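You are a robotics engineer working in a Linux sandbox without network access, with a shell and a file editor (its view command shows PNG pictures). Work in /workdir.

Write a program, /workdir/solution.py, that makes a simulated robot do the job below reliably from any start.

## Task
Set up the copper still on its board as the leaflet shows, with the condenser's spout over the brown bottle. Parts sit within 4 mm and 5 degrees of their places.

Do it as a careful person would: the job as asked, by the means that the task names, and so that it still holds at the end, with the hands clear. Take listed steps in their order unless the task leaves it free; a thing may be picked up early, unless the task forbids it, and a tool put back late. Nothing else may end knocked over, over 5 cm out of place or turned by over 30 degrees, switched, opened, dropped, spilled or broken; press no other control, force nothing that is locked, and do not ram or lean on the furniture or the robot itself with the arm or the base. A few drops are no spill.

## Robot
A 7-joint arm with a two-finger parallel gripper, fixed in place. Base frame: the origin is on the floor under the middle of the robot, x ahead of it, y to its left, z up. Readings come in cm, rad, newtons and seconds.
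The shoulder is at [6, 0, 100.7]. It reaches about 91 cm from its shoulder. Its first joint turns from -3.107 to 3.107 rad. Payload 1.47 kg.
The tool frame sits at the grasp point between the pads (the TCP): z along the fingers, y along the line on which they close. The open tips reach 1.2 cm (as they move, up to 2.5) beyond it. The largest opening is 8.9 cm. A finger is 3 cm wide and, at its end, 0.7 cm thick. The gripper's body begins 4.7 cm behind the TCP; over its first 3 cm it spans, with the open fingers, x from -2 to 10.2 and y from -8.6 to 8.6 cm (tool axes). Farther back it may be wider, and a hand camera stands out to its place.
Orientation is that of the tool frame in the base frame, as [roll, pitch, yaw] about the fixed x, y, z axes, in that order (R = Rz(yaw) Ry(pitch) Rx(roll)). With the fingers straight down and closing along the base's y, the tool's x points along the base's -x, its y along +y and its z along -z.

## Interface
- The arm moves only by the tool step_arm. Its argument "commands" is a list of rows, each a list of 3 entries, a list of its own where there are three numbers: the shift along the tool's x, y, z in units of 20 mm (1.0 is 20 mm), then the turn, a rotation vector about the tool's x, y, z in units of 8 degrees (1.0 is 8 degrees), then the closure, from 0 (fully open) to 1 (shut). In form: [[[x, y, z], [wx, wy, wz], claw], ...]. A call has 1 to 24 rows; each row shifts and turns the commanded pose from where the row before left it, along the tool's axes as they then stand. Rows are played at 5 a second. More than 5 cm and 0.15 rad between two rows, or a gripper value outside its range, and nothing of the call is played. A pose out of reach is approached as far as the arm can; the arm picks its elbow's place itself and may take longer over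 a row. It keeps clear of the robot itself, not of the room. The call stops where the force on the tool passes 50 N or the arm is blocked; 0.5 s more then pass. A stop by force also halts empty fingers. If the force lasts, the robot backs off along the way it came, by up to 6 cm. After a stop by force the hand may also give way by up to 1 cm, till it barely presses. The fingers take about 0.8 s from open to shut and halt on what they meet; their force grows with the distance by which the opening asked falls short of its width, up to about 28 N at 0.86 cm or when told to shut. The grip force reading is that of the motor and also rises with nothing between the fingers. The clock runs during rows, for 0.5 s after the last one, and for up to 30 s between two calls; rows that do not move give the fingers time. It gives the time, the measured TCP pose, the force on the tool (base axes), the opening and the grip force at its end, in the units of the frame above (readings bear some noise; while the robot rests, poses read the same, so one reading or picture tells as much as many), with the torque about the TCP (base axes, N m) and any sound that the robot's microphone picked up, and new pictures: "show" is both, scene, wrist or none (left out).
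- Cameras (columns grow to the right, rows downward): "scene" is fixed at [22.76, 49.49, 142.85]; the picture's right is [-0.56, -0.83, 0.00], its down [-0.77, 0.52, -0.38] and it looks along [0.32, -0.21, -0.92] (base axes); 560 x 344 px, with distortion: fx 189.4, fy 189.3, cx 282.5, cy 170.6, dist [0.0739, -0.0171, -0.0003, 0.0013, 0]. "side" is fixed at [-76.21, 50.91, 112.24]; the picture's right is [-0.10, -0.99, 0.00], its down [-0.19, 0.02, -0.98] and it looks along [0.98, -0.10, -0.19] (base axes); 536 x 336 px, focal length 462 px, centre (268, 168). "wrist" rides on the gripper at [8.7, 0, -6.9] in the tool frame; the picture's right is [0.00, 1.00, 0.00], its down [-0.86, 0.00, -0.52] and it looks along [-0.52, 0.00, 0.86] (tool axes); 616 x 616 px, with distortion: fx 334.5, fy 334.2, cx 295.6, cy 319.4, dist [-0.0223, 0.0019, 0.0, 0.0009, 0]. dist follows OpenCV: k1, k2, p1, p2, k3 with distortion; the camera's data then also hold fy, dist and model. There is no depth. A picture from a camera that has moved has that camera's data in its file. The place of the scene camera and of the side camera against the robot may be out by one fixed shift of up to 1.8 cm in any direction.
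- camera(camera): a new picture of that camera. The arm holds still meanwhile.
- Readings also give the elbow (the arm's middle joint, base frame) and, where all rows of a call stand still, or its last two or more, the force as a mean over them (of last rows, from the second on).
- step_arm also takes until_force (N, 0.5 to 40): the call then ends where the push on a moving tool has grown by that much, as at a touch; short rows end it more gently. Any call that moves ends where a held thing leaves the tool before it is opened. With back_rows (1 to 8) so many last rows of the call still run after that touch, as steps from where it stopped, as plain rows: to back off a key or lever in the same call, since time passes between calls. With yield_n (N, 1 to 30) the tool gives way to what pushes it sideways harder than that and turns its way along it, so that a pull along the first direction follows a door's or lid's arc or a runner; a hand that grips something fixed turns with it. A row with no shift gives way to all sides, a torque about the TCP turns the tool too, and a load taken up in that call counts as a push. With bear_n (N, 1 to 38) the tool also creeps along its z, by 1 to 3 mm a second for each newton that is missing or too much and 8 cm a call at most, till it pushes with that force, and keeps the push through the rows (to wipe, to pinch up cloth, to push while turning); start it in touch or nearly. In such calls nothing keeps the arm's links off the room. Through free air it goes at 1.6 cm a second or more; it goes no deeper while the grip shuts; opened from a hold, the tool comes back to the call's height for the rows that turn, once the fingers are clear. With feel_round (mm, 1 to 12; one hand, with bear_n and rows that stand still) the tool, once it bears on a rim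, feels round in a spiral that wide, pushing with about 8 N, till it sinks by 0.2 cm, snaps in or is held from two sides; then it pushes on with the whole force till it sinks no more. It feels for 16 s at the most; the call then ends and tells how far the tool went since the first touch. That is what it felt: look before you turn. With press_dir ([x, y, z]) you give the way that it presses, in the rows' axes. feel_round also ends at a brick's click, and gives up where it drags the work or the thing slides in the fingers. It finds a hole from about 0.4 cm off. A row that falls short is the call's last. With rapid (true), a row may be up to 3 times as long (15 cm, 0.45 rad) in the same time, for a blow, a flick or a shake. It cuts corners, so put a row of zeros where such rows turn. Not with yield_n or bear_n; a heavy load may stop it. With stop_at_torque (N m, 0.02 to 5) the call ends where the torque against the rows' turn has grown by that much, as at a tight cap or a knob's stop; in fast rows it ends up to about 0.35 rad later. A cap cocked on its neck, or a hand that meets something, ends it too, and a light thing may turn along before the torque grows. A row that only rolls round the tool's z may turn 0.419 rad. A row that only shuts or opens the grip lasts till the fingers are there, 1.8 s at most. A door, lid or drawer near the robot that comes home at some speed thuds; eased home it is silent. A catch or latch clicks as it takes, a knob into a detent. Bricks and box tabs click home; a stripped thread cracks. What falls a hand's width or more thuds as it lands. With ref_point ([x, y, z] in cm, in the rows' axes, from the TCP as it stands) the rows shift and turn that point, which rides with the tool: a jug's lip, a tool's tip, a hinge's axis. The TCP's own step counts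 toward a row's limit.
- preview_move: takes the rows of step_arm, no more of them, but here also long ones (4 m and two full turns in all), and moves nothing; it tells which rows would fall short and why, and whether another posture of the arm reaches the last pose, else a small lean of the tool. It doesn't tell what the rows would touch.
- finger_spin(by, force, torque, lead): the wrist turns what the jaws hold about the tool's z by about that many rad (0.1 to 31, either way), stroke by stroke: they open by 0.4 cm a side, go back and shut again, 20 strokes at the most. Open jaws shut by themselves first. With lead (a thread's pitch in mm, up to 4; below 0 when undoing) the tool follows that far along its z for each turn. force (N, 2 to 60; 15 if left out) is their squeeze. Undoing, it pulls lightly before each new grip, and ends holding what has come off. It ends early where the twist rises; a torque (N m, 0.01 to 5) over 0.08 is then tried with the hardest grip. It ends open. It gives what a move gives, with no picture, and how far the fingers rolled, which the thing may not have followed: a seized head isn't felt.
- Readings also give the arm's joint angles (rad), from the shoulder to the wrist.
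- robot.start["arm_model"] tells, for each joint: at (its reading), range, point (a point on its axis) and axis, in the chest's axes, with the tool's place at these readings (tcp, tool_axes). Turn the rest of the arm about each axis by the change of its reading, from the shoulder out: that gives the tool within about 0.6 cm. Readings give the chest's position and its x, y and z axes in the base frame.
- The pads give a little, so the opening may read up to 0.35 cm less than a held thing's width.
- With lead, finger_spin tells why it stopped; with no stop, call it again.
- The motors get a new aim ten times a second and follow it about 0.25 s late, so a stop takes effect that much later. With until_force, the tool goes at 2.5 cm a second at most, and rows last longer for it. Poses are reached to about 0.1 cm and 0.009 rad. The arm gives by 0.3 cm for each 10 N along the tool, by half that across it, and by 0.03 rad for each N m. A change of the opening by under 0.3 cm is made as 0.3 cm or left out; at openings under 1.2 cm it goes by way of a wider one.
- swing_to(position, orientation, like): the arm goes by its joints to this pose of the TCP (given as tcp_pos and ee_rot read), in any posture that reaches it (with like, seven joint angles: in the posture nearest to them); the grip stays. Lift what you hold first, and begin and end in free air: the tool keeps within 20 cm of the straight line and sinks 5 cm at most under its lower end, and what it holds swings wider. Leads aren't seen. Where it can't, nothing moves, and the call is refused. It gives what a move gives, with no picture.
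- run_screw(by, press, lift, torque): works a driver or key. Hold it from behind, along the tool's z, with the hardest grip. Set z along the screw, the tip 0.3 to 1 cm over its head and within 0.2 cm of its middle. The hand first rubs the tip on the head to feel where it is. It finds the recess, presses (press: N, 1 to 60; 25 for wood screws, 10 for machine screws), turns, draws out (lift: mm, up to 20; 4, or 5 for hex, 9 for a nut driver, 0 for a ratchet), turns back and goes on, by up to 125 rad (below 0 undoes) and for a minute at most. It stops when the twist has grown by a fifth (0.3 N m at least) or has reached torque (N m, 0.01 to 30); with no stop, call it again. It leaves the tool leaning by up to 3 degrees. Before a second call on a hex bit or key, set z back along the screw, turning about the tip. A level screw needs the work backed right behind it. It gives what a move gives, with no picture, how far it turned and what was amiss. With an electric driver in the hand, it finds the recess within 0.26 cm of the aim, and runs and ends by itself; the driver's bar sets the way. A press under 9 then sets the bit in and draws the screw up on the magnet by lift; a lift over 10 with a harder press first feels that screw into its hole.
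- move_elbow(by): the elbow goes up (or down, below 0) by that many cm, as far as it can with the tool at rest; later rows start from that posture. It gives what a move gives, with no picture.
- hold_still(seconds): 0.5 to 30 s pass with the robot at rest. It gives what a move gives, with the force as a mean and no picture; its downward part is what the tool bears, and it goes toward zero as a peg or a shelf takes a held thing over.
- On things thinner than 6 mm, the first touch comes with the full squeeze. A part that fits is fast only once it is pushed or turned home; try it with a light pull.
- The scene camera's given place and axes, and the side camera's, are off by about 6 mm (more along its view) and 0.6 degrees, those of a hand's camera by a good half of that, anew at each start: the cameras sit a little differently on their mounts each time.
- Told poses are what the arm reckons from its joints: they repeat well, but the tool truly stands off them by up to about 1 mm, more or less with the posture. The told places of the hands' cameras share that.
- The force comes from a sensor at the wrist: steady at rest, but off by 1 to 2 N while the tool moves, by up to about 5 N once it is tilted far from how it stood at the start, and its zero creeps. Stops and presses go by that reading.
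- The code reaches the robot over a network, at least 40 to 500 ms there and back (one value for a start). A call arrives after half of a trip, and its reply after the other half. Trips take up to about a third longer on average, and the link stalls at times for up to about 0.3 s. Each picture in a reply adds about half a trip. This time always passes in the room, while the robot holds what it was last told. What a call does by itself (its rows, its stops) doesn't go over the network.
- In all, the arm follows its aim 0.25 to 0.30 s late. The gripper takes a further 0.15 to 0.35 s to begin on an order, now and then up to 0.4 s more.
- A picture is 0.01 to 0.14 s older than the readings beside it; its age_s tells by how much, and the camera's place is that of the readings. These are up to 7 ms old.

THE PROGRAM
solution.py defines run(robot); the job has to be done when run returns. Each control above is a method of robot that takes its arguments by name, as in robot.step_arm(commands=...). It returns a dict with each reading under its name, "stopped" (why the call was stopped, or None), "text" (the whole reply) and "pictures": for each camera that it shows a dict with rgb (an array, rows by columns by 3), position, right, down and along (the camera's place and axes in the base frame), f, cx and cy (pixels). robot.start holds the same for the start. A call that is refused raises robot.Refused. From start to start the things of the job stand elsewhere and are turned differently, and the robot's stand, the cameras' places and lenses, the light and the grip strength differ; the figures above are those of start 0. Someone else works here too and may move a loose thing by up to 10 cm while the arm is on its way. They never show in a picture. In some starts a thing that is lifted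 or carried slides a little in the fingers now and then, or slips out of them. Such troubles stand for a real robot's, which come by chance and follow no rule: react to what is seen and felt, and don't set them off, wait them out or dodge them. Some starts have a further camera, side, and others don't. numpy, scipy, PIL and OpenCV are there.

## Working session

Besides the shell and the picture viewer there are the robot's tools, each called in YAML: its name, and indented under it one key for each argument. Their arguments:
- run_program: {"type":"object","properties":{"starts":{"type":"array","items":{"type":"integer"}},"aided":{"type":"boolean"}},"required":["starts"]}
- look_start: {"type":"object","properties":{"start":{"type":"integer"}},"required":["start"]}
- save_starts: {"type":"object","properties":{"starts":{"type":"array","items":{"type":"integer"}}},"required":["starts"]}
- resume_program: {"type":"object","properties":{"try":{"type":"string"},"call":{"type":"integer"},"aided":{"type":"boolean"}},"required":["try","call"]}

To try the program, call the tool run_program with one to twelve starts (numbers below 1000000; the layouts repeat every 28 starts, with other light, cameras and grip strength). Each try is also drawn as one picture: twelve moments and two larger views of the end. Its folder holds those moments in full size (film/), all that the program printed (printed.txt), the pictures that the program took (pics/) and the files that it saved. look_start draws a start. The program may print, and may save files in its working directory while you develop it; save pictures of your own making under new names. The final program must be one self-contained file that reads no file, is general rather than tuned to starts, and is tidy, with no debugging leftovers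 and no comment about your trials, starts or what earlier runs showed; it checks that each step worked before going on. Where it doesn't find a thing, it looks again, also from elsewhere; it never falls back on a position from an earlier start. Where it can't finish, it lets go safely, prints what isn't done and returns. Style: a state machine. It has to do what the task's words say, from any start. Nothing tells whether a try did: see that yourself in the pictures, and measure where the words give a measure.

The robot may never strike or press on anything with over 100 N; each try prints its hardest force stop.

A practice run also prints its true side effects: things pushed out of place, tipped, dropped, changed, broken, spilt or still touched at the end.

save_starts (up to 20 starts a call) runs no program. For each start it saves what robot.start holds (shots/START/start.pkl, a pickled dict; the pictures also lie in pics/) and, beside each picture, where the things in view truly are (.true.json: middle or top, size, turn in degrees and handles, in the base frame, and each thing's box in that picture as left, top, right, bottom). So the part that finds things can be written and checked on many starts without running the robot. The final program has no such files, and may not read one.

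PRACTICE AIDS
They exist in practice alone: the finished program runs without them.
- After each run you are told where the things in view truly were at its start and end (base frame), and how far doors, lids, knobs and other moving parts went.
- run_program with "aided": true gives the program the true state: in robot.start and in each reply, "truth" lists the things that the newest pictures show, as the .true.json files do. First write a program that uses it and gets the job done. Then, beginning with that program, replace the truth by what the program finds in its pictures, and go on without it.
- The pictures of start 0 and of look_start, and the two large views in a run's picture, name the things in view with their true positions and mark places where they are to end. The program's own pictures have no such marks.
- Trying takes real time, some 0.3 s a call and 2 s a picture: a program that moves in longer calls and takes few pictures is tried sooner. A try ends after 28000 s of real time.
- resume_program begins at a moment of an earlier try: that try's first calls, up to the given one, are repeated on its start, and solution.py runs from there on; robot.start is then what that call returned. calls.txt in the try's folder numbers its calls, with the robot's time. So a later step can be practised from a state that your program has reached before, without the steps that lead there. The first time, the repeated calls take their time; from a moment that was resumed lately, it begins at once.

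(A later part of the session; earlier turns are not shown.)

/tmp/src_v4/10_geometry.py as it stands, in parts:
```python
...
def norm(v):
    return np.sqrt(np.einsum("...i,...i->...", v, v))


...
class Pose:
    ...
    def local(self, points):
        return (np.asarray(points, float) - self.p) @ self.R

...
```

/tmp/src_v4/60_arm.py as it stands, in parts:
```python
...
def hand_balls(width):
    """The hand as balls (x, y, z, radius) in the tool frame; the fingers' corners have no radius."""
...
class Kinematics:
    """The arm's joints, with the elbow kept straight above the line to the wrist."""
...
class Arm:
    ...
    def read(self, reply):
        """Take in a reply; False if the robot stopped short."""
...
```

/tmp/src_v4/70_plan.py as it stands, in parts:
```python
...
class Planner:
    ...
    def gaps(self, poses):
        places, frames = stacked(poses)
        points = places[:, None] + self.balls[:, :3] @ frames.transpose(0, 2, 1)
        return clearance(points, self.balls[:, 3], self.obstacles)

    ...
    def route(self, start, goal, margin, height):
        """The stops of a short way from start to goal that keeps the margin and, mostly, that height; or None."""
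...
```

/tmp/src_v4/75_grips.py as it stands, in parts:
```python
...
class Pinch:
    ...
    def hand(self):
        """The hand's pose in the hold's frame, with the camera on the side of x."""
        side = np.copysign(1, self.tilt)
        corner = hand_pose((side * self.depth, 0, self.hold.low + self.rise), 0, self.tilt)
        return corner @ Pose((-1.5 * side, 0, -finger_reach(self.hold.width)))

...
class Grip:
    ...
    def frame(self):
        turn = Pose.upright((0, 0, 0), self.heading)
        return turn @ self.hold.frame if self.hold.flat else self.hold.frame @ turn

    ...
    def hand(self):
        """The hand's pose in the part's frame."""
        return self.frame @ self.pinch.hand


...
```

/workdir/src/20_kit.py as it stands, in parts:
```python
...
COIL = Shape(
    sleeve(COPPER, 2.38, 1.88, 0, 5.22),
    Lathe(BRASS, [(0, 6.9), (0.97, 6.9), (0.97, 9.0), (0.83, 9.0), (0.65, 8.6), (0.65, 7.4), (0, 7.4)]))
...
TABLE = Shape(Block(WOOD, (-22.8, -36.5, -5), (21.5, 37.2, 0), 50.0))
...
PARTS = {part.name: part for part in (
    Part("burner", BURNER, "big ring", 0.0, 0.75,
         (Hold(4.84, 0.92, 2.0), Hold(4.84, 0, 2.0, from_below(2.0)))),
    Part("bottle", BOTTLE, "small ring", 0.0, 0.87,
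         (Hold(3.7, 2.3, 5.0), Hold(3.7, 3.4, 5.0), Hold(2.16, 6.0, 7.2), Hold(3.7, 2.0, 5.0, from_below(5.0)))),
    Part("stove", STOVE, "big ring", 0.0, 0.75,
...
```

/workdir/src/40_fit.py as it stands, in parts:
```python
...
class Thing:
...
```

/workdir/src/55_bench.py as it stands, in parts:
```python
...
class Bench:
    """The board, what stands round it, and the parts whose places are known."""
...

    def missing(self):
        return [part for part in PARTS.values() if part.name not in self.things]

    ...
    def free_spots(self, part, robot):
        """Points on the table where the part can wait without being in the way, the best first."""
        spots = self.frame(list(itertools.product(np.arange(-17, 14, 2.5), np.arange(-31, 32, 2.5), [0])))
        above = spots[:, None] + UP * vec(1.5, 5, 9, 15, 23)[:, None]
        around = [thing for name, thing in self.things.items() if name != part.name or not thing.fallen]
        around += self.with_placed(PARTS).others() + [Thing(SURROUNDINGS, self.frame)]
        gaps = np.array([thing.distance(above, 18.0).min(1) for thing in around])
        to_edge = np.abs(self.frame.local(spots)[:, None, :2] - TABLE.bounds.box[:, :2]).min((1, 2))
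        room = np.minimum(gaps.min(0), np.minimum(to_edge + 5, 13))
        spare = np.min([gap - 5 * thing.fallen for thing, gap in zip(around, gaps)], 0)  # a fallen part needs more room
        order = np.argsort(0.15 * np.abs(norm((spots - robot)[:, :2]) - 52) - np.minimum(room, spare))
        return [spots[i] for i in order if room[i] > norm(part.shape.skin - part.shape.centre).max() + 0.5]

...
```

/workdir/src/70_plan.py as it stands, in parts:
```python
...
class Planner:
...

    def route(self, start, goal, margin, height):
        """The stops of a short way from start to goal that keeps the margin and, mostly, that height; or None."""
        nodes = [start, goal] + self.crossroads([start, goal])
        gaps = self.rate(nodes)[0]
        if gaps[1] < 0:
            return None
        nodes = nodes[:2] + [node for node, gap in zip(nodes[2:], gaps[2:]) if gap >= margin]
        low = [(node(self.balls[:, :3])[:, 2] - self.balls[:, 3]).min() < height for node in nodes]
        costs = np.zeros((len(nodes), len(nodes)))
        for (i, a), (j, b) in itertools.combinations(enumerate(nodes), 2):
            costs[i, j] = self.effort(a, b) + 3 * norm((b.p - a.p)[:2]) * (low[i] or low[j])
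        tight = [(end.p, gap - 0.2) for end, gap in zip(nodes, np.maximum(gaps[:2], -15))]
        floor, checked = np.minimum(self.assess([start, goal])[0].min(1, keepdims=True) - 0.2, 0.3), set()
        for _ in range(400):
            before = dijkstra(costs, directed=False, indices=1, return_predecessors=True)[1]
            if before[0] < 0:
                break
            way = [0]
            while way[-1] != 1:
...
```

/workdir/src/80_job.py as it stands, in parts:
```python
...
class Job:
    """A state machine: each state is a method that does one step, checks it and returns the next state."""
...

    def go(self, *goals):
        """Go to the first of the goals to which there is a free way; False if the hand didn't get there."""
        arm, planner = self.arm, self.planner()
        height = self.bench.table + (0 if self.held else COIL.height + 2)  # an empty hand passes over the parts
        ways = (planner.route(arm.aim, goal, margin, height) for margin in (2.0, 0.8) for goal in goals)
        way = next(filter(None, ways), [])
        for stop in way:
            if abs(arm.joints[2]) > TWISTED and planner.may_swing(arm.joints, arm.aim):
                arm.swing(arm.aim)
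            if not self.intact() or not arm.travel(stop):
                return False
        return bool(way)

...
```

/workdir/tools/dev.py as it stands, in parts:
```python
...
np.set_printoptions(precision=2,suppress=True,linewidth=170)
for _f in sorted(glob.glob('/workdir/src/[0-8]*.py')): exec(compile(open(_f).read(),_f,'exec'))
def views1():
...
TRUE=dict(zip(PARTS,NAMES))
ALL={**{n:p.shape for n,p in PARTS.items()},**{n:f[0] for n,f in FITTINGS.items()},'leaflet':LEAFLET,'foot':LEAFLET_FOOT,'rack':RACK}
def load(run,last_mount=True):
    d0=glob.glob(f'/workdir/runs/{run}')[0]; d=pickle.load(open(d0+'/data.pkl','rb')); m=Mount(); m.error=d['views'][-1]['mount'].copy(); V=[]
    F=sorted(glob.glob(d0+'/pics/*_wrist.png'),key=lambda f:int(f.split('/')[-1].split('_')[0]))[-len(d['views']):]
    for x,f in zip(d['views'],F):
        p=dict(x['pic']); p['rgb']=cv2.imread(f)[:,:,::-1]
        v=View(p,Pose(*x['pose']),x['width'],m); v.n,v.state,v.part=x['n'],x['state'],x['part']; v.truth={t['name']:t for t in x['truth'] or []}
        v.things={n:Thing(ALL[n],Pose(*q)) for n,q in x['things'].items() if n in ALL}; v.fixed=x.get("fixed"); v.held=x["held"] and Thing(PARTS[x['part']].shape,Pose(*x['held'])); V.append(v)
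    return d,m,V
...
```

View /workdir/view/a.jpg

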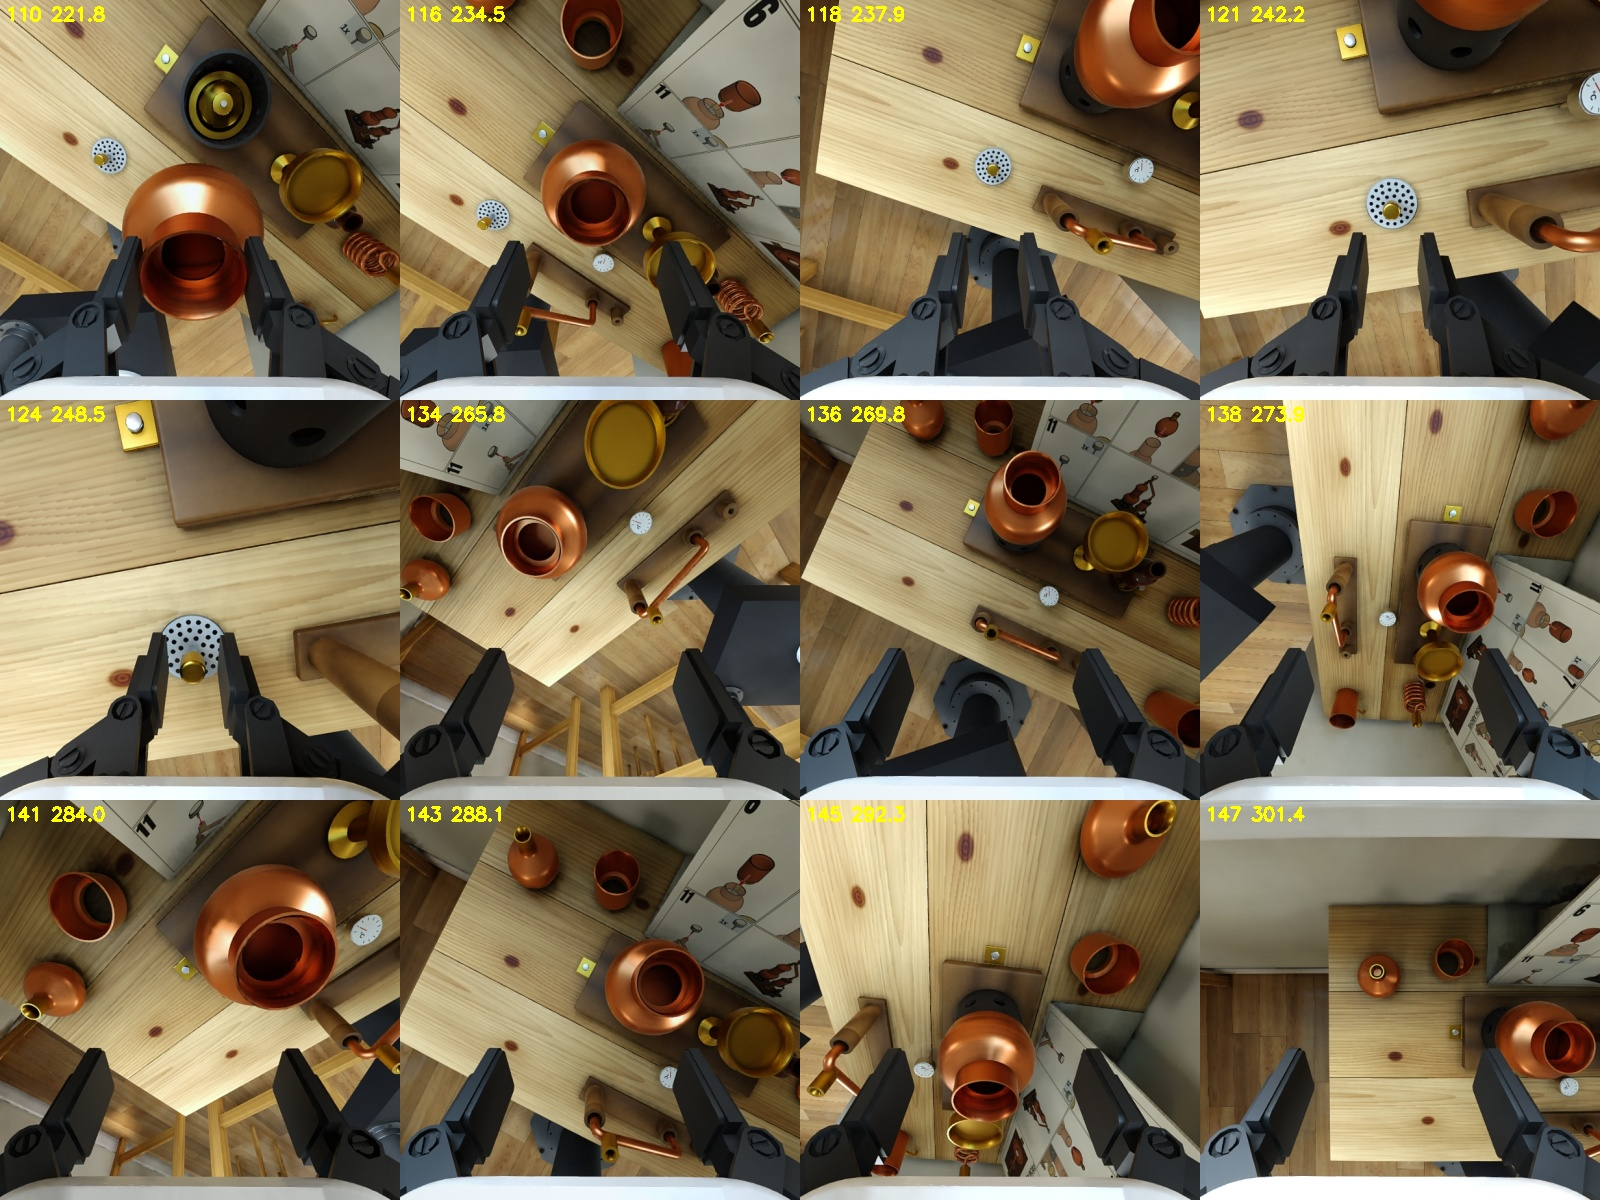

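```bash
cd /workdir; cat tools/devtail.py; python tools/brief.py 037 2>/dev/null | head -40 | cut -c1-220
```

```text
# ---- development recorder (not part of the program)
import pickle, time, traceback
np.set_printoptions(precision=2, suppress=True, linewidth=200)
TRUE = dict(zip(PARTS, ['spirit burner','receiver bottle','stove ring','copper pot','herb sieve','herb column','onion head','condenser cup','cooling coil','swan neck pipe','dial thermometer']))
LOG = open('log.txt', 'w'); REC = dict(views=[], calls=[], truth={}); CUR = dict(state='', job=None)
def log(*a): print(*a, file=LOG, flush=True)
def true_foot(name):
    t = REC['truth'].get(TRUE.get(name))
    if not t: return None
    c = vec(*t['centre']); c[2] = t['foot_top_z'][0]
    return c - level(rad(t['yaw']), {'cup': 2.05, 'pipe': 5.8}.get(name, 0)), t.get('tilt'), t['yaw']
class Recorder:
    def __init__(self, robot): self.robot, self.start, self.Refused, self.n, self.t = robot, robot.start, robot.Refused, 0, 0; self.note(robot.start); self.plan()
    def plan(self):
        rng = np.random.default_rng(int(np.asarray(self.start['pictures']['wrist']['rgb']).sum()) + SEED)
        names = [n for n in DROPS if n in PARTS] + list(rng.permutation(list(PARTS))[:sum(n == 'any' for n in DROPS)])
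        self.drops = {n: int(rng.integers(0, 7)) for n in names}
    def note(self, r):
        self.t = r.get('time_s', self.t)
        for t in r.get('truth') or []: REC['truth'][t['name']] = t
    def __getattr__(self, name):
        def call(**k):
            job = CUR['job']; forced = False
            if name == 'step_arm' and job and job.held and CUR['state'] == 'carry' and job.part.name in self.drops and len(k['commands']) > 3:
                rows = k['commands']; at = self.drops[job.part.name]
                if at >= len(rows) - 1: self.drops[job.part.name] = max(at - len(rows), 0)
                else:
                    del self.drops[job.part.name]; forced = True
                    k['commands'] = rows[:at] + [[a, b, max(1 - job.grip.hold.opening / OPEN, 0)] for a, b, c in rows[at:at + 3]] + [[[0, 0, 0], [0, 0, 0], max(1 - job.grip.hold.opening / OPEN, 0)]] * 3
            try: r = getattr(self.robot, name)(**k)
            except self.Refused as e: log('    REFUSED', name, str(e)[:200]); raise
            self.n += 1; self.note(r); job = CUR['job']
            if forced: r['stopped'] = 'forced'; r['text'] += '\nFORCED DROP %s left the tool' % job.part.name
            if name == 'camera':
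                p = dict(r['pictures']['wrist']); p['rgb'] = None
                REC['views'].append(dict(n=self.n, pic=p, state=CUR['state'], part=job.part and job.part.name, pose=(job.arm.pose.p, job.arm.pose.R), width=job.arm.width, truth=r.get('truth'), held=job.held and (job.held.pose.p, job.held.pose.R), things=dump(job), fixed=job.bench and set(job.bench.fixed), mount=job.arm.mount.error.copy()))
                return r
            P = Pose(r['tcp_pos'], Rotation.from_euler('xyz', r['ee_rot']).as_matrix()); A = Pose(k['position'], Rotation.from_euler('xyz', k['orientation']).as_matrix()) if name == 'swing_to' else job.arm.aim
            extra = [l for l in r['text'].split('\n') if not l.startswith(('time_s', 'tcp_pos', 'ee_rot', 'wrist_force', 'torque', 'grip_', 'joint', 'elbow', 'chest')) and l.strip()]
            REC['calls'].append(dict(n=self.n, name=name, state=CUR['state'], pose=(P.p, P.R), aim=(A.p, A.R), joints=r['joint angles'], force=r['wrist_force'], width=r['grip_width'], stopped=r['stopped'], extra=extra, until=k.get('until_force'), rows=len(k.get('commands', [])), held=bool(job.held)))
            off = not P.near(A, 0.35, 0.035)
            if r.get('stopped') or off or any(w in r['text'] for w in ('thud', 'click', 'sound')):
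                log('    #%d %s' % (self.n, name), 'until', k.get('until_force'), 'off', P.p - A.p, 'F', np.array(r['wrist_force']), 'w', r['grip_width'], 'foot %.2f' % ((P @ job.held.pose).p[2] - job.bench.frame.p[2]) if job.held else '', '|', ' / '.join(extra).replace('the force on the tool changed by as much as was asked', 'touch')[:150])
            if name == 'swing_to' and CUR['state'] != 'find_board': log('    #%d swing' % self.n, job.arm.joints[:3], '->', np.array(r['joint angles'][:3]))
            return r
        return call
def dump(job): return {n: (t.pose.p, t.pose.R) for n, t in job.bench.things.items()} if job.bench else {}
def traced(name):
    f = getattr(Job, name)
    def g(self):
        CUR['state'] = name; t = time.process_time(); before = self.held
        try: nxt = f(self)
        except Exception: log(traceback.format_exc()); raise
        x = ''
        def err(n, pose):
            tf = true_foot(n)
            return '%s lean %.0f %s' % (n, np.degrees(pose.lean), '' if tf is None else 'err %s tilt %s yaw %.0f' % (pose.p - tf[0], tf[1], np.degrees(wrap(pose.yaw - rad(tf[2])))))
        p = self.part and self.part.name
        if name == 'identify': x = 'missing %s fallen %s' % ([q.name for q in self.bench.missing()], [(n, round(np.degrees(t.pose.lean))) for n, t in self.bench.things.items() if n in PARTS and t.pose.lean > .05])
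        if name == 'choose' and nxt == self.approach: x = '%s %sh%d t%.0f hand %s' % (p, 'PARK>%.0f ' % np.degrees(self.goal.lean) * self.parking, self.part.holds.index(self.grip.hold), np.degrees(self.grip.pinch.tilt), np.degrees(hand_angles(self.bench.things[p].pose @ self.grip.hand)).round())
        if name in ('approach', 'reach', 'check') and p in self.bench.things: x = err(p, self.bench.things[p].pose) + ' at %s' % self.bench.frame.local(self.bench.things[p].pose.p)
        if name == 'grasp': x = 'w %.2f' % self.arm.width
        if name in ('align', 'seat') and self.held and before is not self.held: x = 'refit %s ' % (self.held.pose.p - before.pose.p)
        if name == 'align' and self.held: x += err(p, self.arm.pose @ self.held.pose) + ' '.join(' | ' + err(n, self.bench.things[n].pose) for n in self.bench.bases(self.part) if n in self.bench.things)
        if name == 'seat' and self.held: x += 'off %s' % (self.arm.pose.p - self.seated_hand().p)
        if nxt == self.look_again: x += ' missing %s' % [q.name for q in self.bench.missing()]
        if nxt == self.give_up: x += ' ' + self.problem
        log('%4d %5.0fs %-9s cpu %4.1f -> %s %s' % (self.arm.robot.n, self.arm.robot.t, name, time.process_time() - t, nxt and nxt.__name__, x))
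        return nxt
    g.__name__ = name; setattr(Job, name, g)
for _n in STATES: hasattr(Job, _n) and traced(_n)
def run(robot):
    job = CUR['job'] = Job(Recorder(robot))
    try: job.run()
    finally:
        REC['start'] = {k: v for k, v in robot.start.items() if k != 'pictures'}; REC['things'] = dump(job); pickle.dump(REC, open('data.pkl', 'wb'))
== 037_start1040 calls 347 t 656 swings 21 The still is set up.
62 bottle approach>look_again  missing ['bottle']
== 037_start1041 calls 502 t 1149 swings 23 The still is set up.
22  identify>survey missing ['bottle'] fallen []
155 sieve align>seat refit [-0.17 -0.01  0.31] sieve lean 1 err [ 0.06 -0.18  0.01] tilt 1 yaw -109
#202 off [ 1.09  2.7  -1.73] F [ 0.5  0.1 -0.2] w 5.75 foot 8.11 | the held thing left the tool
213 head identify>choose missing [] fallen [('head', 67)]
213 head choose>approach head PARK>0 h1 t70 hand [108.   4. -13.]
222 head approach>choose head lean 66 err [ 1.48 -3.17  3.25] tilt 66 yaw 124 at [ 6.84 31.18  2.28]
222 head choose>approach head PARK>0 h1 t70 hand [109.   4. -14.]
#243 until 4.0 off [0.06 0.11 1.18] F [0.3 0.3 0.5] w 6.83 foot 0.18 | touch
#364 off [ 0.13 -0.01  0.12] F [0.3 0.  1. ] w 1.89 foot 9.46 | the held thing left the tool
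387 thermometer identify>survey missing ['thermometer'] fallen []
408 thermometer identify>choose missing [] fallen [('thermometer', 180)]
408 thermometer choose>approach thermometer PARK>90 h5 t20 hand [95. 20. -0.]
412 thermometer approach>choose thermometer lean 173 err [0.04 0.22 4.11] tilt 180 yaw -148 at [  2.98 -15.91   4.14]
412 thermometer choose>approach thermometer PARK>90 h5 t30 hand [105.  23.  -1.]
== 037_start1042 calls 329 t 688 swings 10 The still is set up.
42 burner align>seat refit [0.03 0.03 0.31] burner lean 1 err [0.   0.03 0.03] tilt 0 yaw 155
66 bottle align>seat refit [-0.12  0.03  0.17] bottle lean 0 err [-0.28  0.2  -0.16] tilt 0 yaw 4
#106 until 4.0 off [-0.04 -0.03  0.55] F [ 0.1 -0.9  0.4] w 7.31  | touch
107 pot reach>look_again  missing ['pot']
157 sieve align>seat refit [-0.16 -0.01 -0.18] sieve lean 0 err [0.11 0.   0.27] tilt 4 yaw 165
   cup touches 10.06 10.08 9.66
263 coil align>seat refit [ 0.22  0.02 -0.18] coil lean 1 err [0.02 0.07 0.35] tilt 2 yaw -123
314 thermometer align>seat refit [0.07 0.01 0.19] thermometer lean 0 err [0.02 0.16 0.27] tilt 0 yaw -82
== 037_start1043 calls 321 t 688 swings 12 The still is set up.
#142 until 4.0 off [-1.64 -0.7   1.61] F [ 0.  -0.4  0. ] w 7.25  | touch
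143 column reach>look_again  missing ['column']
224 cup align>seat refit [-0.21  0.03 -0.02] cup lean 1 err [-0.15  0.    0.08] tilt 0 yaw -0
252 coil align>seat refit [-0.32  0.03  1.27] coil lean 0 err [-0.09 -0.02  0.04] tilt 0 yaw -56
== 037_start1044 calls 320 t 702 swings 17 The still is set up.
150 column approach>choose column lean 0 err [-0.15  0.06 -0.02] tilt 0 yaw 71 at [13.27 15.26  0.  ]
305 thermometer align>seat refit [ 0.05 -0.    0.09] thermometer lean 0 err [-0.13  0.04 -0.06] tilt 3 yaw 168
== 037_start1045 calls 310 t 755 swings 14 The still is set up.
== 037_start1046 calls 313 t 684 swings 16 The still is set up.
== 037_start1047 calls 330 t 585 swings 16 The still is set up.
66 bottle seat>release refit [-0.05 -0.02  0.38] off [0.02 0.05 0.02]
#238 off [ 4.31 -5.67 -3.61] F [ 0.2 -0.2 -0.2] w 0.83 foot 14.69 | heard: thud / the held thing left the tool
== 037_start1048 calls 343 t 752 swings 20 The still is set up.
```

```bash
cd /workdir; cat > /tmp/t_edge.py <<'EOF'
exec(open('/workdir/tools/dev.py').read())
import collections
M=[]; slips=[]; H=collections.defaultdict(list)
for f in sorted(glob.glob('/workdir/runs/03[0-9]_start*/data.pkl')):
    d=pickle.load(open(f,'rb'))
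    if 'plank' not in d['things']: continue
    F=Pose(*d['things']['plank']); views=d['views']
    for held,g in itertools.groupby(d['calls'],key=lambda c:c['held']):
        g=list(g)
        if not held: continue
        part=[v['part'] for v in views if v['n']<g[0]['n']][-1]
        P=np.array([F.local(c['pose'][0]) for c in g]); e=np.minimum(P[:,:2]-TABLE.bounds.box[0,:2],TABLE.bounds.box[1,:2]-P[:,:2])[:,0]
        e=P[:,0]-TABLE.bounds.box[0,0]
        M.append((e.min(),e[0],part,f.split('/')[-2])); H[part].append(P[:,2].max())
        if any('left the tool' in ' '.join(c['extra']) for c in g) and not any('FORCED' in ' '.join(c['extra']) for c in g):
            later=[t for v in views if v['n']>g[-1]['n'] for t in v['truth'] or [] if t['name']==TRUE[part]]
            slips.append((f.split('/')[-2],part,len(g),g[-1]['state'],P[-1].round(),F.local(later[0]['centre']).round() if later else None))
e=np.array([m[0] for m in M]); e0=np.array([m[1] for m in M]); print(len(M),'over floor',np.mean(e<0),'within 4',np.mean(e<4),'nearer than at start by 3 and within 8',np.mean((e<e0-3)&(e<8)))
print(collections.Counter(m[2] for m in M if m[0]<m[1]-3 and m[0]<8))
print({p:np.round(np.median(h)) for p,h in H.items()})
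for s in slips: print(*s)
EOF
python /tmp/t_edge.py
```

```text
490 over floor 0.012244897959183673 within 4 0.02040816326530612 nearer than at start by 3 and within 8 0.0326530612244898
Counter({'thermometer': 9, 'cup': 4, 'column': 1, 'coil': 1, 'pipe': 1})
{'burner': np.float64(14.0), 'bottle': np.float64(13.0), 'stove': np.float64(14.0), 'pot': np.float64(22.0), 'sieve': np.float64(24.0), 'column': np.float64(24.0), 'head': np.float64(32.0), 'cup': np.float64(21.0), 'coil': np.float64(31.0), 'pipe': np.float64(34.0), 'thermometer': np.float64(36.0)}
031_start1013 column 2 carry [ 5. 20. 13.] [ 7. 19.  3.]
031_start1014 cup 2 carry [ -8. -13.  13.] [-13. -24.   2.]
034_start1028 burner 2 carry [-17.  16.   8.] [-18.  16.   2.]
035_start1030 cup 2 carry [-6. -3. 18.] [-5.  3.  7.]
035_start1032 head 2 carry [ 7. 18. 18.] [10. 19.  4.]
035_start1037 bottle 2 carry [ -6. -28.  13.] [ -4. -23.   2.]
037_start1041 head 2 carry [ 0. 25. 12.] [ 8. 34.  4.]
037_start1041 thermometer 2 carry [ -3. -14.  14.] [  3. -16.   2.]
037_start1047 coil 3 carry [ -7. -13.  24.] [ -7. -19.   5.]
037_start1051 coil 2 carry [-14. -29.  14.] [-14. -28.   5.]
```

```bash
cd /workdir; python - <<'EOF'
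def sub(f,a,b):
    p='/workdir/src/'+f+'.py'; s=open(p).read(); assert s.count(a)==1,(f,a,s.count(a)); open(p,'w').write(s.replace(a,b))
sub('70_plan','''    def route(self, start, goal, margin, height):
        """The stops of a short way from start to goal that keeps the margin and, mostly, that height; or None."""''',
'''    def route(self, start, goal, margin, risk):
        """The stops of a short way from start to goal that keeps the margin; or None.

        risk tells for a pose by what factor a stretch to or from it counts as longer."""''')
sub('70_plan','''        low = [(node(self.balls[:, :3])[:, 2] - self.balls[:, 3]).min() < height for node in nodes]
        costs = np.zeros((len(nodes), len(nodes)))''','''        risks, costs = [risk(node) for node in nodes], np.zeros((len(nodes), len(nodes)))''')
sub('70_plan','''3 * norm((b.p - a.p)[:2]) * (low[i] or low[j])''','''norm((b.p - a.p)[:2]) * max(risks[i], risks[j])''')
sub('80_job','''    def go(self, *goals):
        """Go to the first of the goals to which there is a free way; False if the hand didn't get there."""
        arm, planner = self.arm, self.planner()
        height = self.bench.table + (0 if self.held else COIL.height + 2)  # an empty hand passes over the parts
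        ways = (planner.route(arm.aim, goal, margin, height) for margin in (2.0, 0.8) for goal in goals)''',
'''    def risk(self, hand):
        """A part is carried well inside the table's edges; an empty hand passes over the parts."""
        if self.held:
            return max(10 - self.bench.from_edge(hand.p), 0)
        balls = hand_balls(self.arm.opening)
        return 3 * ((hand(balls[:, :3])[:, 2] - balls[:, 3]).min() < self.bench.table + COIL.height + 2)

    def go(self, *goals):
        """Go to the first of the goals to which there is a free way; False if the hand didn't get there."""
        arm, planner = self.arm, self.planner()
        ways = (planner.route(arm.aim, goal, margin, self.risk) for margin in (2.0, 0.8) for goal in goals)''')
sub('55_bench','''    def missing(self):''','''    def from_edge(self, points):
        """How far inside the table's edges the points are."""
        inside = (self.frame.local(points)[..., None, :2] - TABLE.bounds.box[:, :2]) * [[1], [-1]]
        return inside.min((-2, -1))

    def missing(self):''')
sub('55_bench','''        to_edge = np.abs(self.frame.local(spots)[:, None, :2] - TABLE.bounds.box[:, :2]).min((1, 2))
        room = np.minimum(gaps.min(0), np.minimum(to_edge + 5, 13))''','''        room = np.minimum(gaps.min(0), np.minimum(self.from_edge(spots) + 5, 13))''')
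EOF
cat > /tmp/t_route.py <<'EOF'
exec(open('/workdir/tools/dev.py').read())
import types
n=ch=0
for f in sorted(glob.glob('/workdir/runs/03[4-7]_start*/data.pkl')):
    d=pickle.load(open(f,'rb'))
    if 'plank' not in d['things']: continue
    kin=Kinematics(d['start']); views=d['views']
    for held,g in itertools.groupby(d['calls'],key=lambda c:c['held']):
        g=list(g)
        if not held: continue
        vs=[v for v in views if g[0]['n']<v['n']<g[-1]['n'] and v['held']]
        lifts=[c for c in g if c['state']=='lift']
        if not vs or not lifts: continue
        v=vs[0]; T={k:Thing(ALL[k],Pose(*q)) for k,q in v['things'].items() if k in ALL}
        b=Bench(T['plank'].pose); b.things=T; b.cluttered=False
        job=Job.__new__(Job); job.kin=kin; job.bench=b; job.held=Thing(PARTS[v['part']].shape,Pose(*v['held'])); job.arm=types.SimpleNamespace(width=v['width'],opening=v['width'])
        a,z=Pose(*lifts[-1]['aim']),Pose(*v['pose']); pl=job.planner(); out=[]
        e=[b.from_edge(Pose(*c['pose']).p) for c in g if c['n']<v['n']]
        if min(e)>10: continue
        for risk in (lambda p:0,job.risk):
            w=next(filter(None,(pl.route(a,z,m,risk) for m in (2.0,0.8))),[])
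            out.append([(round(b.from_edge(p.p)),round(p.p[2]-b.table)) for p in [a]+w])
        n+=1
        if out[0]!=out[1]: ch+=1; print(f.split('/')[-2],v['part'],*out)
print(n,ch)
EOF
python /tmp/t_route.py
```

```text
034_start1014 stove [(9, 5), (9, 12), (20, 13)] [(9, 5), (10, 13), (20, 13)]
034_start1014 head [(9, 9), (15, 34), (19, 29)] [(9, 9), (12, 34), (19, 29)]
034_start1014 coil [(6, 10), (7, 18), (17, 28)] [(6, 10), (9, 24), (17, 28)]
034_start1014 pipe [(7, 16), (17, 34)] [(7, 16), (10, 34), (17, 34)]
034_start1025 stove [(7, 5), (7, 12), (17, 12)] [(7, 5), (9, 19), (11, 19), (17, 12)]
034_start1025 column [(4, 5), (4, 12), (8, 5)] [(4, 5), (7, 7), (10, 10), (10, 14), (8, 5)]
034_start1025 head [(6, 9), (14, 29), (20, 29)] [(6, 9), (9, 16), (12, 21), (14, 29), (20, 29)]
034_start1025 cup [(6, 6), (17, 21), (17, 18)] [(6, 6), (10, 7), (17, 21), (17, 18)]
034_start1025 coil [(9, 10), (18, 28), (18, 28)] [(9, 10), (11, 19), (18, 28)]
034_start1025 pipe [(7, 16), (18, 34)] [(7, 16), (11, 34), (18, 34)]
034_start1026 bottle [(5, 6), (9, 13), (19, 13), (19, 10)] [(5, 6), (7, 13), (9, 19), (19, 10)]
034_start1026 head [(9, 9), (16, 29), (20, 29)] [(9, 9), (10, 13), (12, 29), (20, 29)]
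034_start1026 pipe [(7, 16), (18, 34)] [(7, 16), (11, 34), (18, 34)]
034_start1027 burner [(6, 4), (6, 11), (20, 11)] [(6, 4), (17, 14), (20, 14), (20, 11)]
034_start1027 stove [(9, 5), (9, 12), (17, 12)] [(9, 5), (11, 14), (17, 12)]
034_start1027 sieve [(5, 5), (8, 13), (17, 21)] [(5, 5), (5, 19), (10, 21), (17, 21)]
034_start1027 column [(8, 5), (12, 21), (19, 21)] [(8, 5), (9, 13), (12, 21), (19, 21)]
034_start1027 head [(9, 5), (16, 14), (11, 24), (18, 24)] [(9, 5), (14, 6), (16, 29), (18, 24)]
034_start1027 cup [(4, 5), (1, 14), (-1, 14), (8, 6)] [(4, 5), (7, 12), (9, 17), (8, 34), (8, 6)]
034_start1027 pipe [(7, 16), (18, 34)] [(7, 16), (11, 34), (18, 34)]
034_start1027 thermometer [(14, 8), (7, 19), (22, 36)] [(14, 8), (10, 15), (14, 29), (22, 36)]
034_start1028 thermometer [(16, 6), (7, 16), (7, 9)] [(16, 6), (10, 19), (7, 9)]
034_start1028 burner [(5, 4), (5, 8), (20, 12)] [(5, 4), (5, 7), (17, 19), (20, 14), (20, 12)]
034_start1028 stove [(6, 5), (6, 12), (20, 13)] [(6, 5), (8, 19), (10, 19), (20, 13)]
034_start1028 pipe [(7, 16), (18, 34)] [(7, 16), (11, 34), (18, 34)]
034_start1028 thermometer [(7, 8), (7, 15), (20, 36)] [(7, 8), (17, 36), (20, 36)]
034_start1029 burner [(5, 4), (5, 8), (20, 12)] [(5, 4), (5, 11), (17, 19), (20, 14), (20, 12)]
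034_start1029 bottle [(2, 6), (6, 19), (20, 14)] [(2, 6), (6, 13), (8, 19), (21, 17), (20, 14)]
034_start1029 stove [(9, 5), (17, 15), (17, 12)] [(9, 5), (10, 13), (17, 12)]
034_start1029 pipe [(7, 16), (18, 34)] [(7, 16), (11, 34), (18, 34)]
034_start1029 thermometer [(8, 6), (22, 36)] [(8, 6), (15, 36), (22, 36)]
035_start1030 pot [(6, 9), (6, 12), (15, 21)] [(6, 9), (7, 23), (15, 21)]
035_start1030 head [(8, 5), (16, 6), (20, 29), (18, 24)] [(8, 5), (12, 6), (16, 12), (20, 29), (18, 24)]
035_start1030 cup [(7, 6), (7, 19), (21, 18)] [(7, 6), (11, 20), (21, 18)]
035_start1031 bottle [(6, 6), (13, 13), (19, 9)] [(6, 6), (9, 7), (13, 13), (19, 9)]
035_start1031 pot [(9, 9), (9, 12), (18, 22)] [(9, 9), (9, 13), (18, 22)]
035_start1031 head [(8, 9), (17, 29), (20, 29)] [(8, 9), (12, 29), (20, 29)]
035_start1031 cup [(6, 5), (-1, 24), (11, 6)] [(6, 5), (9, 12), (11, 24), (11, 6)]
035_start1031 cup [(8, 6), (0, 24), (17, 18)] [(8, 6), (10, 29), (17, 18)]
035_start1031 pipe [(7, 16), (18, 34)] [(7, 16), (11, 34), (18, 34)]
035_start1032 coil [(7, 13), (10, 24), (0, 24), (6, 11)] [(7, 13), (7, 16), (6, 29), (6, 11)]
035_start1032 stove [(8, 5), (9, 13), (20, 13)] [(8, 5), (10, 19), (20, 13)]
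035_start1032 pot [(8, 9), (8, 14), (16, 22)] [(8, 9), (9, 23), (16, 22)]
035_start1032 column [(17, 5), (17, 12), (9, 6)] [(17, 5), (13, 12), (9, 6)]
035_start1032 column [(7, 4), (7, 7), (8, 6)] [(7, 4), (9, 9), (8, 6)]
035_start1032 coil [(6, 10), (6, 19), (20, 31), (20, 28)] [(6, 10), (6, 24), (13, 28), (20, 28)]
035_start1032 pipe [(7, 16), (18, 34)] [(7, 16), (11, 34), (18, 34)]
035_start1032 thermometer [(2, 5), (5, 24), (7, 6)] [(2, 5), (6, 13), (10, 19), (9, 29), (7, 6)]
035_start1033 sieve [(9, 5), (7, 13), (17, 21)] [(9, 5), (17, 24), (17, 21)]
035_start1033 pipe [(8, 16), (18, 34)] [(8, 16), (11, 34), (18, 34)]
035_start1034 burner [(4, 4), (4, 8), (20, 12)] [(4, 4), (4, 7), (17, 19), (20, 14), (20, 12)]
035_start1034 pot [(9, 9), (9, 12), (16, 21)] [(9, 9), (10, 17), (16, 21)]
035_start1034 head [(7, 9), (13, 29), (19, 28)] [(7, 9), (11, 22), (19, 34), (19, 28)]
035_start1034 pipe [(7, 16), (18, 34)] [(7, 16), (11, 34), (18, 34)]
035_start1035 stove [(8, 5), (21, 14), (17, 12)] [(8, 5), (12, 14), (17, 12)]
035_start1035 column [(4, 5), (8, 7), (11, 19), (20, 25)] [(4, 5), (8, 7), (10, 17), (11, 19), (20, 25)]
035_start1035 pipe [(-2, 4), (-2, 5), (10, 5)] [(-2, 4), (1, 11), (5, 5), (10, 5)]
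035_start1036 burner [(5, 4), (5, 8), (20, 12)] [(5, 4), (5, 18), (8, 19), (17, 19), (20, 12)]
035_start1037 coil [(13, 12), (13, 20), (8, 24), (8, 11)] [(13, 12), (16, 24), (8, 24), (8, 11)]
035_start1037 bottle [(12, 6), (16, 14), (7, 11)] [(12, 6), (16, 14), (10, 12), (7, 11)]
036_start1037 stove [(8, 5), (8, 8), (17, 12)] [(8, 5), (12, 14), (17, 12)]
037_start1040 pot [(9, 9), (9, 12), (16, 21)] [(9, 9), (9, 13), (16, 21)]
037_start1040 head [(8, 9), (17, 34), (19, 29)] [(8, 9), (12, 24), (18, 32), (19, 29)]
037_start1040 pipe [(7, 16), (18, 34)] [(7, 16), (11, 34), (18, 34)]
037_start1040 thermometer [(3, 5), (3, 8), (22, 35)] [(3, 5), (7, 35), (15, 35), (22, 35)]
037_start1041 burner [(5, 4), (9, 11), (19, 12)] [(5, 4), (9, 11), (12, 14), (19, 12)]
037_start1041 head [(3, 5), (8, 9), (8, 6)] [(3, 5), (11, 7), (10, 14), (8, 6)]
037_start1041 head [(8, 9), (12, 29), (19, 29)] [(8, 9), (9, 17), (12, 29), (19, 29)]
037_start1041 pipe [(7, 16), (18, 34)] [(7, 16), (11, 34), (18, 34)]
037_start1041 thermometer [(18, 5), (19, 29), (7, 7)] [(18, 5), (17, 8), (10, 24), (7, 7)]
037_start1041 thermometer [(9, 4), (18, 35)] [(9, 4), (11, 7), (18, 35)]
037_start1042 stove [(9, 5), (9, 12), (17, 13)] [(9, 5), (10, 13), (17, 13)]
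037_start1042 pot [(10, 9), (10, 19), (16, 21)] [(10, 9), (11, 17), (16, 21)]
037_start1042 head [(9, 9), (15, 29), (19, 29)] [(9, 9), (12, 29), (19, 29)]
037_start1042 pipe [(7, 16), (18, 34)] [(7, 16), (11, 34), (18, 34)]
037_start1043 stove [(6, 5), (14, 12)] [(6, 5), (9, 19), (14, 12)]
037_start1043 head [(5, 9), (11, 29), (20, 28)] [(5, 9), (8, 19), (11, 29), (20, 28)]
037_start1043 pipe [(7, 16), (18, 35)] [(7, 16), (11, 35), (18, 35)]
037_start1044 stove [(7, 5), (17, 15), (17, 12)] [(7, 5), (10, 14), (17, 12)]
037_start1044 pot [(5, 9), (5, 19), (15, 22)] [(5, 9), (6, 17), (15, 24), (15, 22)]
037_start1044 head [(8, 9), (14, 34), (18, 29)] [(8, 9), (11, 24), (17, 32), (18, 29)]
037_start1044 cup [(8, 6), (22, 21), (22, 18)] [(8, 6), (9, 20), (22, 18)]
037_start1045 stove [(6, 5), (6, 9), (17, 12)] [(6, 5), (10, 19), (17, 12)]
037_start1045 head [(9, 9), (16, 34), (19, 29)] [(9, 9), (12, 24), (19, 34), (19, 29)]
037_start1045 pipe [(7, 16), (18, 34)] [(7, 16), (11, 34), (18, 34)]
037_start1045 thermometer [(14, 6), (7, 19), (14, 29), (22, 36)] [(14, 6), (7, 14), (10, 19), (14, 29), (22, 36)]
037_start1046 stove [(7, 5), (7, 8), (15, 13)] [(7, 5), (8, 19), (11, 19), (15, 13)]
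037_start1046 column [(5, 5), (19, 19), (18, 25)] [(5, 5), (9, 7), (11, 14), (18, 25)]
037_start1046 head [(6, 9), (16, 34), (20, 29)] [(6, 9), (10, 24), (20, 34), (20, 29)]
037_start1046 cup [(7, 6), (20, 24), (17, 18)] [(7, 6), (9, 14), (12, 20), (17, 18)]
037_start1046 pipe [(7, 16), (18, 34)] [(7, 16), (11, 34), (18, 34)]
037_start1047 burner [(5, 4), (19, 11)] [(5, 4), (5, 12), (18, 19), (19, 11)]
037_start1047 stove [(10, 5), (10, 12), (20, 13)] [(10, 5), (11, 13), (20, 13)]
037_start1047 pipe [(7, 16), (18, 34)] [(7, 16), (11, 34), (18, 34)]
037_start1047 thermometer [(5, 5), (22, 36)] [(5, 5), (15, 36), (22, 36)]
037_start1048 bottle [(5, 6), (9, 19), (16, 9)] [(5, 6), (8, 7), (9, 19), (16, 9)]
037_start1048 head [(7, 9), (13, 29), (17, 29)] [(7, 9), (9, 14), (13, 29), (17, 29)]
037_start1048 pipe [(7, 16), (18, 34)] [(7, 16), (11, 34), (18, 34)]
037_start1049 burner [(6, 4), (14, 12), (21, 12)] [(6, 4), (10, 18), (21, 12)]
037_start1049 stove [(9, 5), (9, 8), (17, 12)] [(9, 5), (11, 14), (17, 12)]
037_start1049 coil [(11, 10), (9, 18), (17, 28)] [(11, 10), (11, 19), (17, 28)]
037_start1051 bottle [(4, 6), (11, 7), (20, 14)] [(4, 6), (7, 7), (11, 7), (20, 14)]
037_start1051 stove [(9, 5), (9, 12), (17, 12)] [(9, 5), (13, 14), (17, 12)]
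037_start1051 pot [(8, 9), (8, 12), (16, 22)] [(8, 9), (8, 13), (16, 22)]
037_start1051 head [(6, 9), (14, 29), (19, 29)] [(6, 9), (9, 19), (14, 29), (19, 29)]
177 105
```

```bash
cd /workdir; ls; diff -r /tmp/src_v5 src; cat /tmp/t_route.py; cat tools/build.sh
```

```text
__pycache__
pics
runs
shots
solution.py
src
start0
tools
view
diff -r /tmp/src_v5/55_bench.py src/55_bench.py
140a141,145
>     def from_edge(self, points):
>         """How far inside the table's edges the points are."""
>         inside = (self.frame.local(points)[..., None, :2] - TABLE.bounds.box[:, :2]) * [[1], [-1]]
>         return inside.min((-2, -1))
> 
195,196c200
<         to_edge = np.abs(self.frame.local(spots)[:, None, :2] - TABLE.bounds.box[:, :2]).min((1, 2))
<         room = np.minimum(gaps.min(0), np.minimum(to_edge + 5, 13))
---
>         room = np.minimum(gaps.min(0), np.minimum(self.from_edge(spots) + 5, 13))
diff -r /tmp/src_v5/70_plan.py src/70_plan.py
89,90c89,92
<     def route(self, start, goal, margin, height):
<         """The stops of a short way from start to goal that keeps the margin and, mostly, that height; or None."""
---
>     def route(self, start, goal, margin, risk):
>         """The stops of a short way from start to goal that keeps the margin; or None.
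> 
>         risk tells for a pose by what factor a stretch to or from it counts as longer."""
96,97c98
<         low = [(node(self.balls[:, :3])[:, 2] - self.balls[:, 3]).min() < height for node in nodes]
<         costs = np.zeros((len(nodes), len(nodes)))
---
>         risks, costs = [risk(node) for node in nodes], np.zeros((len(nodes), len(nodes)))
99c100
<             costs[i, j] = self.effort(a, b) + 3 * norm((b.p - a.p)[:2]) * (low[i] or low[j])
---
>             costs[i, j] = self.effort(a, b) + norm((b.p - a.p)[:2]) * max(risks[i], risks[j])
diff -r /tmp/src_v5/80_job.py src/80_job.py
73a74,80
>     def risk(self, hand):
>         """A part is carried well inside the table's edges; an empty hand passes over the parts."""
>         if self.held:
>             return max(10 - self.bench.from_edge(hand.p), 0)
>         balls = hand_balls(self.arm.opening)
>         return 3 * ((hand(balls[:, :3])[:, 2] - balls[:, 3]).min() < self.bench.table + COIL.height + 2)
> 
77,78c84
<         height = self.bench.table + (0 if self.held else COIL.height + 2)  # an empty hand passes over the parts
<         ways = (planner.route(arm.aim, goal, margin, height) for margin in (2.0, 0.8) for goal in goals)
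---
>         ways = (planner.route(arm.aim, goal, margin, self.risk) for margin in (2.0, 0.8) for goal in goals)
exec(open('/workdir/tools/dev.py').read())
import types
n=ch=0
for f in sorted(glob.glob('/workdir/runs/03[4-7]_start*/data.pkl')):
    d=pickle.load(open(f,'rb'))
    if 'plank' not in d['things']: continue
    kin=Kinematics(d['start']); views=d['views']
    for held,g in itertools.groupby(d['calls'],key=lambda c:c['held']):
        g=list(g)
        if not held: continue
        vs=[v for v in views if g[0]['n']<v['n']<g[-1]['n'] and v['held']]
        lifts=[c for c in g if c['state']=='lift']
        if not vs or not lifts: continue
        v=vs[0]; T={k:Thing(ALL[k],Pose(*q)) for k,q in v['things'].items() if k in ALL}
        b=Bench(T['plank'].pose); b.things=T; b.cluttered=False
        job=Job.__new__(Job); job.kin=kin; job.bench=b; job.held=Thing(PARTS[v['part']].shape,Pose(*v['held'])); job.arm=types.SimpleNamespace(width=v['width'],opening=v['width'])
        a,z=Pose(*lifts[-1]['aim']),Pose(*v['pose']); pl=job.planner(); out=[]
        e=[b.from_edge(Pose(*c['pose']).p) for c in g if c['n']<v['n']]
        if min(e)>10: continue
        for risk in (lambda p:0,job.risk):
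            w=next(filter(None,(pl.route(a,z,m,risk) for m in (2.0,0.8))),[])
            out.append([(round(b.from_edge(p.p)),round(p.p[2]-b.table)) for p in [a]+w])
        n+=1
        if out[0]!=out[1]: ch+=1; print(f.split('/')[-2],v['part'],*out)
print(n,ch)
#!/bin/sh
# build.sh [final]
cd /workdir
if [ "$1" = final ]; then cat src/*.py > solution.py; else
(cat src/[1-8]*.py; echo; echo 'STATES="find_board survey look_again identify choose approach reach grasp lift dropped carry align set_aside put_down seat release check inspect give_up withdraw report".split()'; echo "DROPS='$1'.split(); SEED=${2:-0}"; cat tools/devtail.py) > solution.py; fi
python -m py_compile solution.py
```

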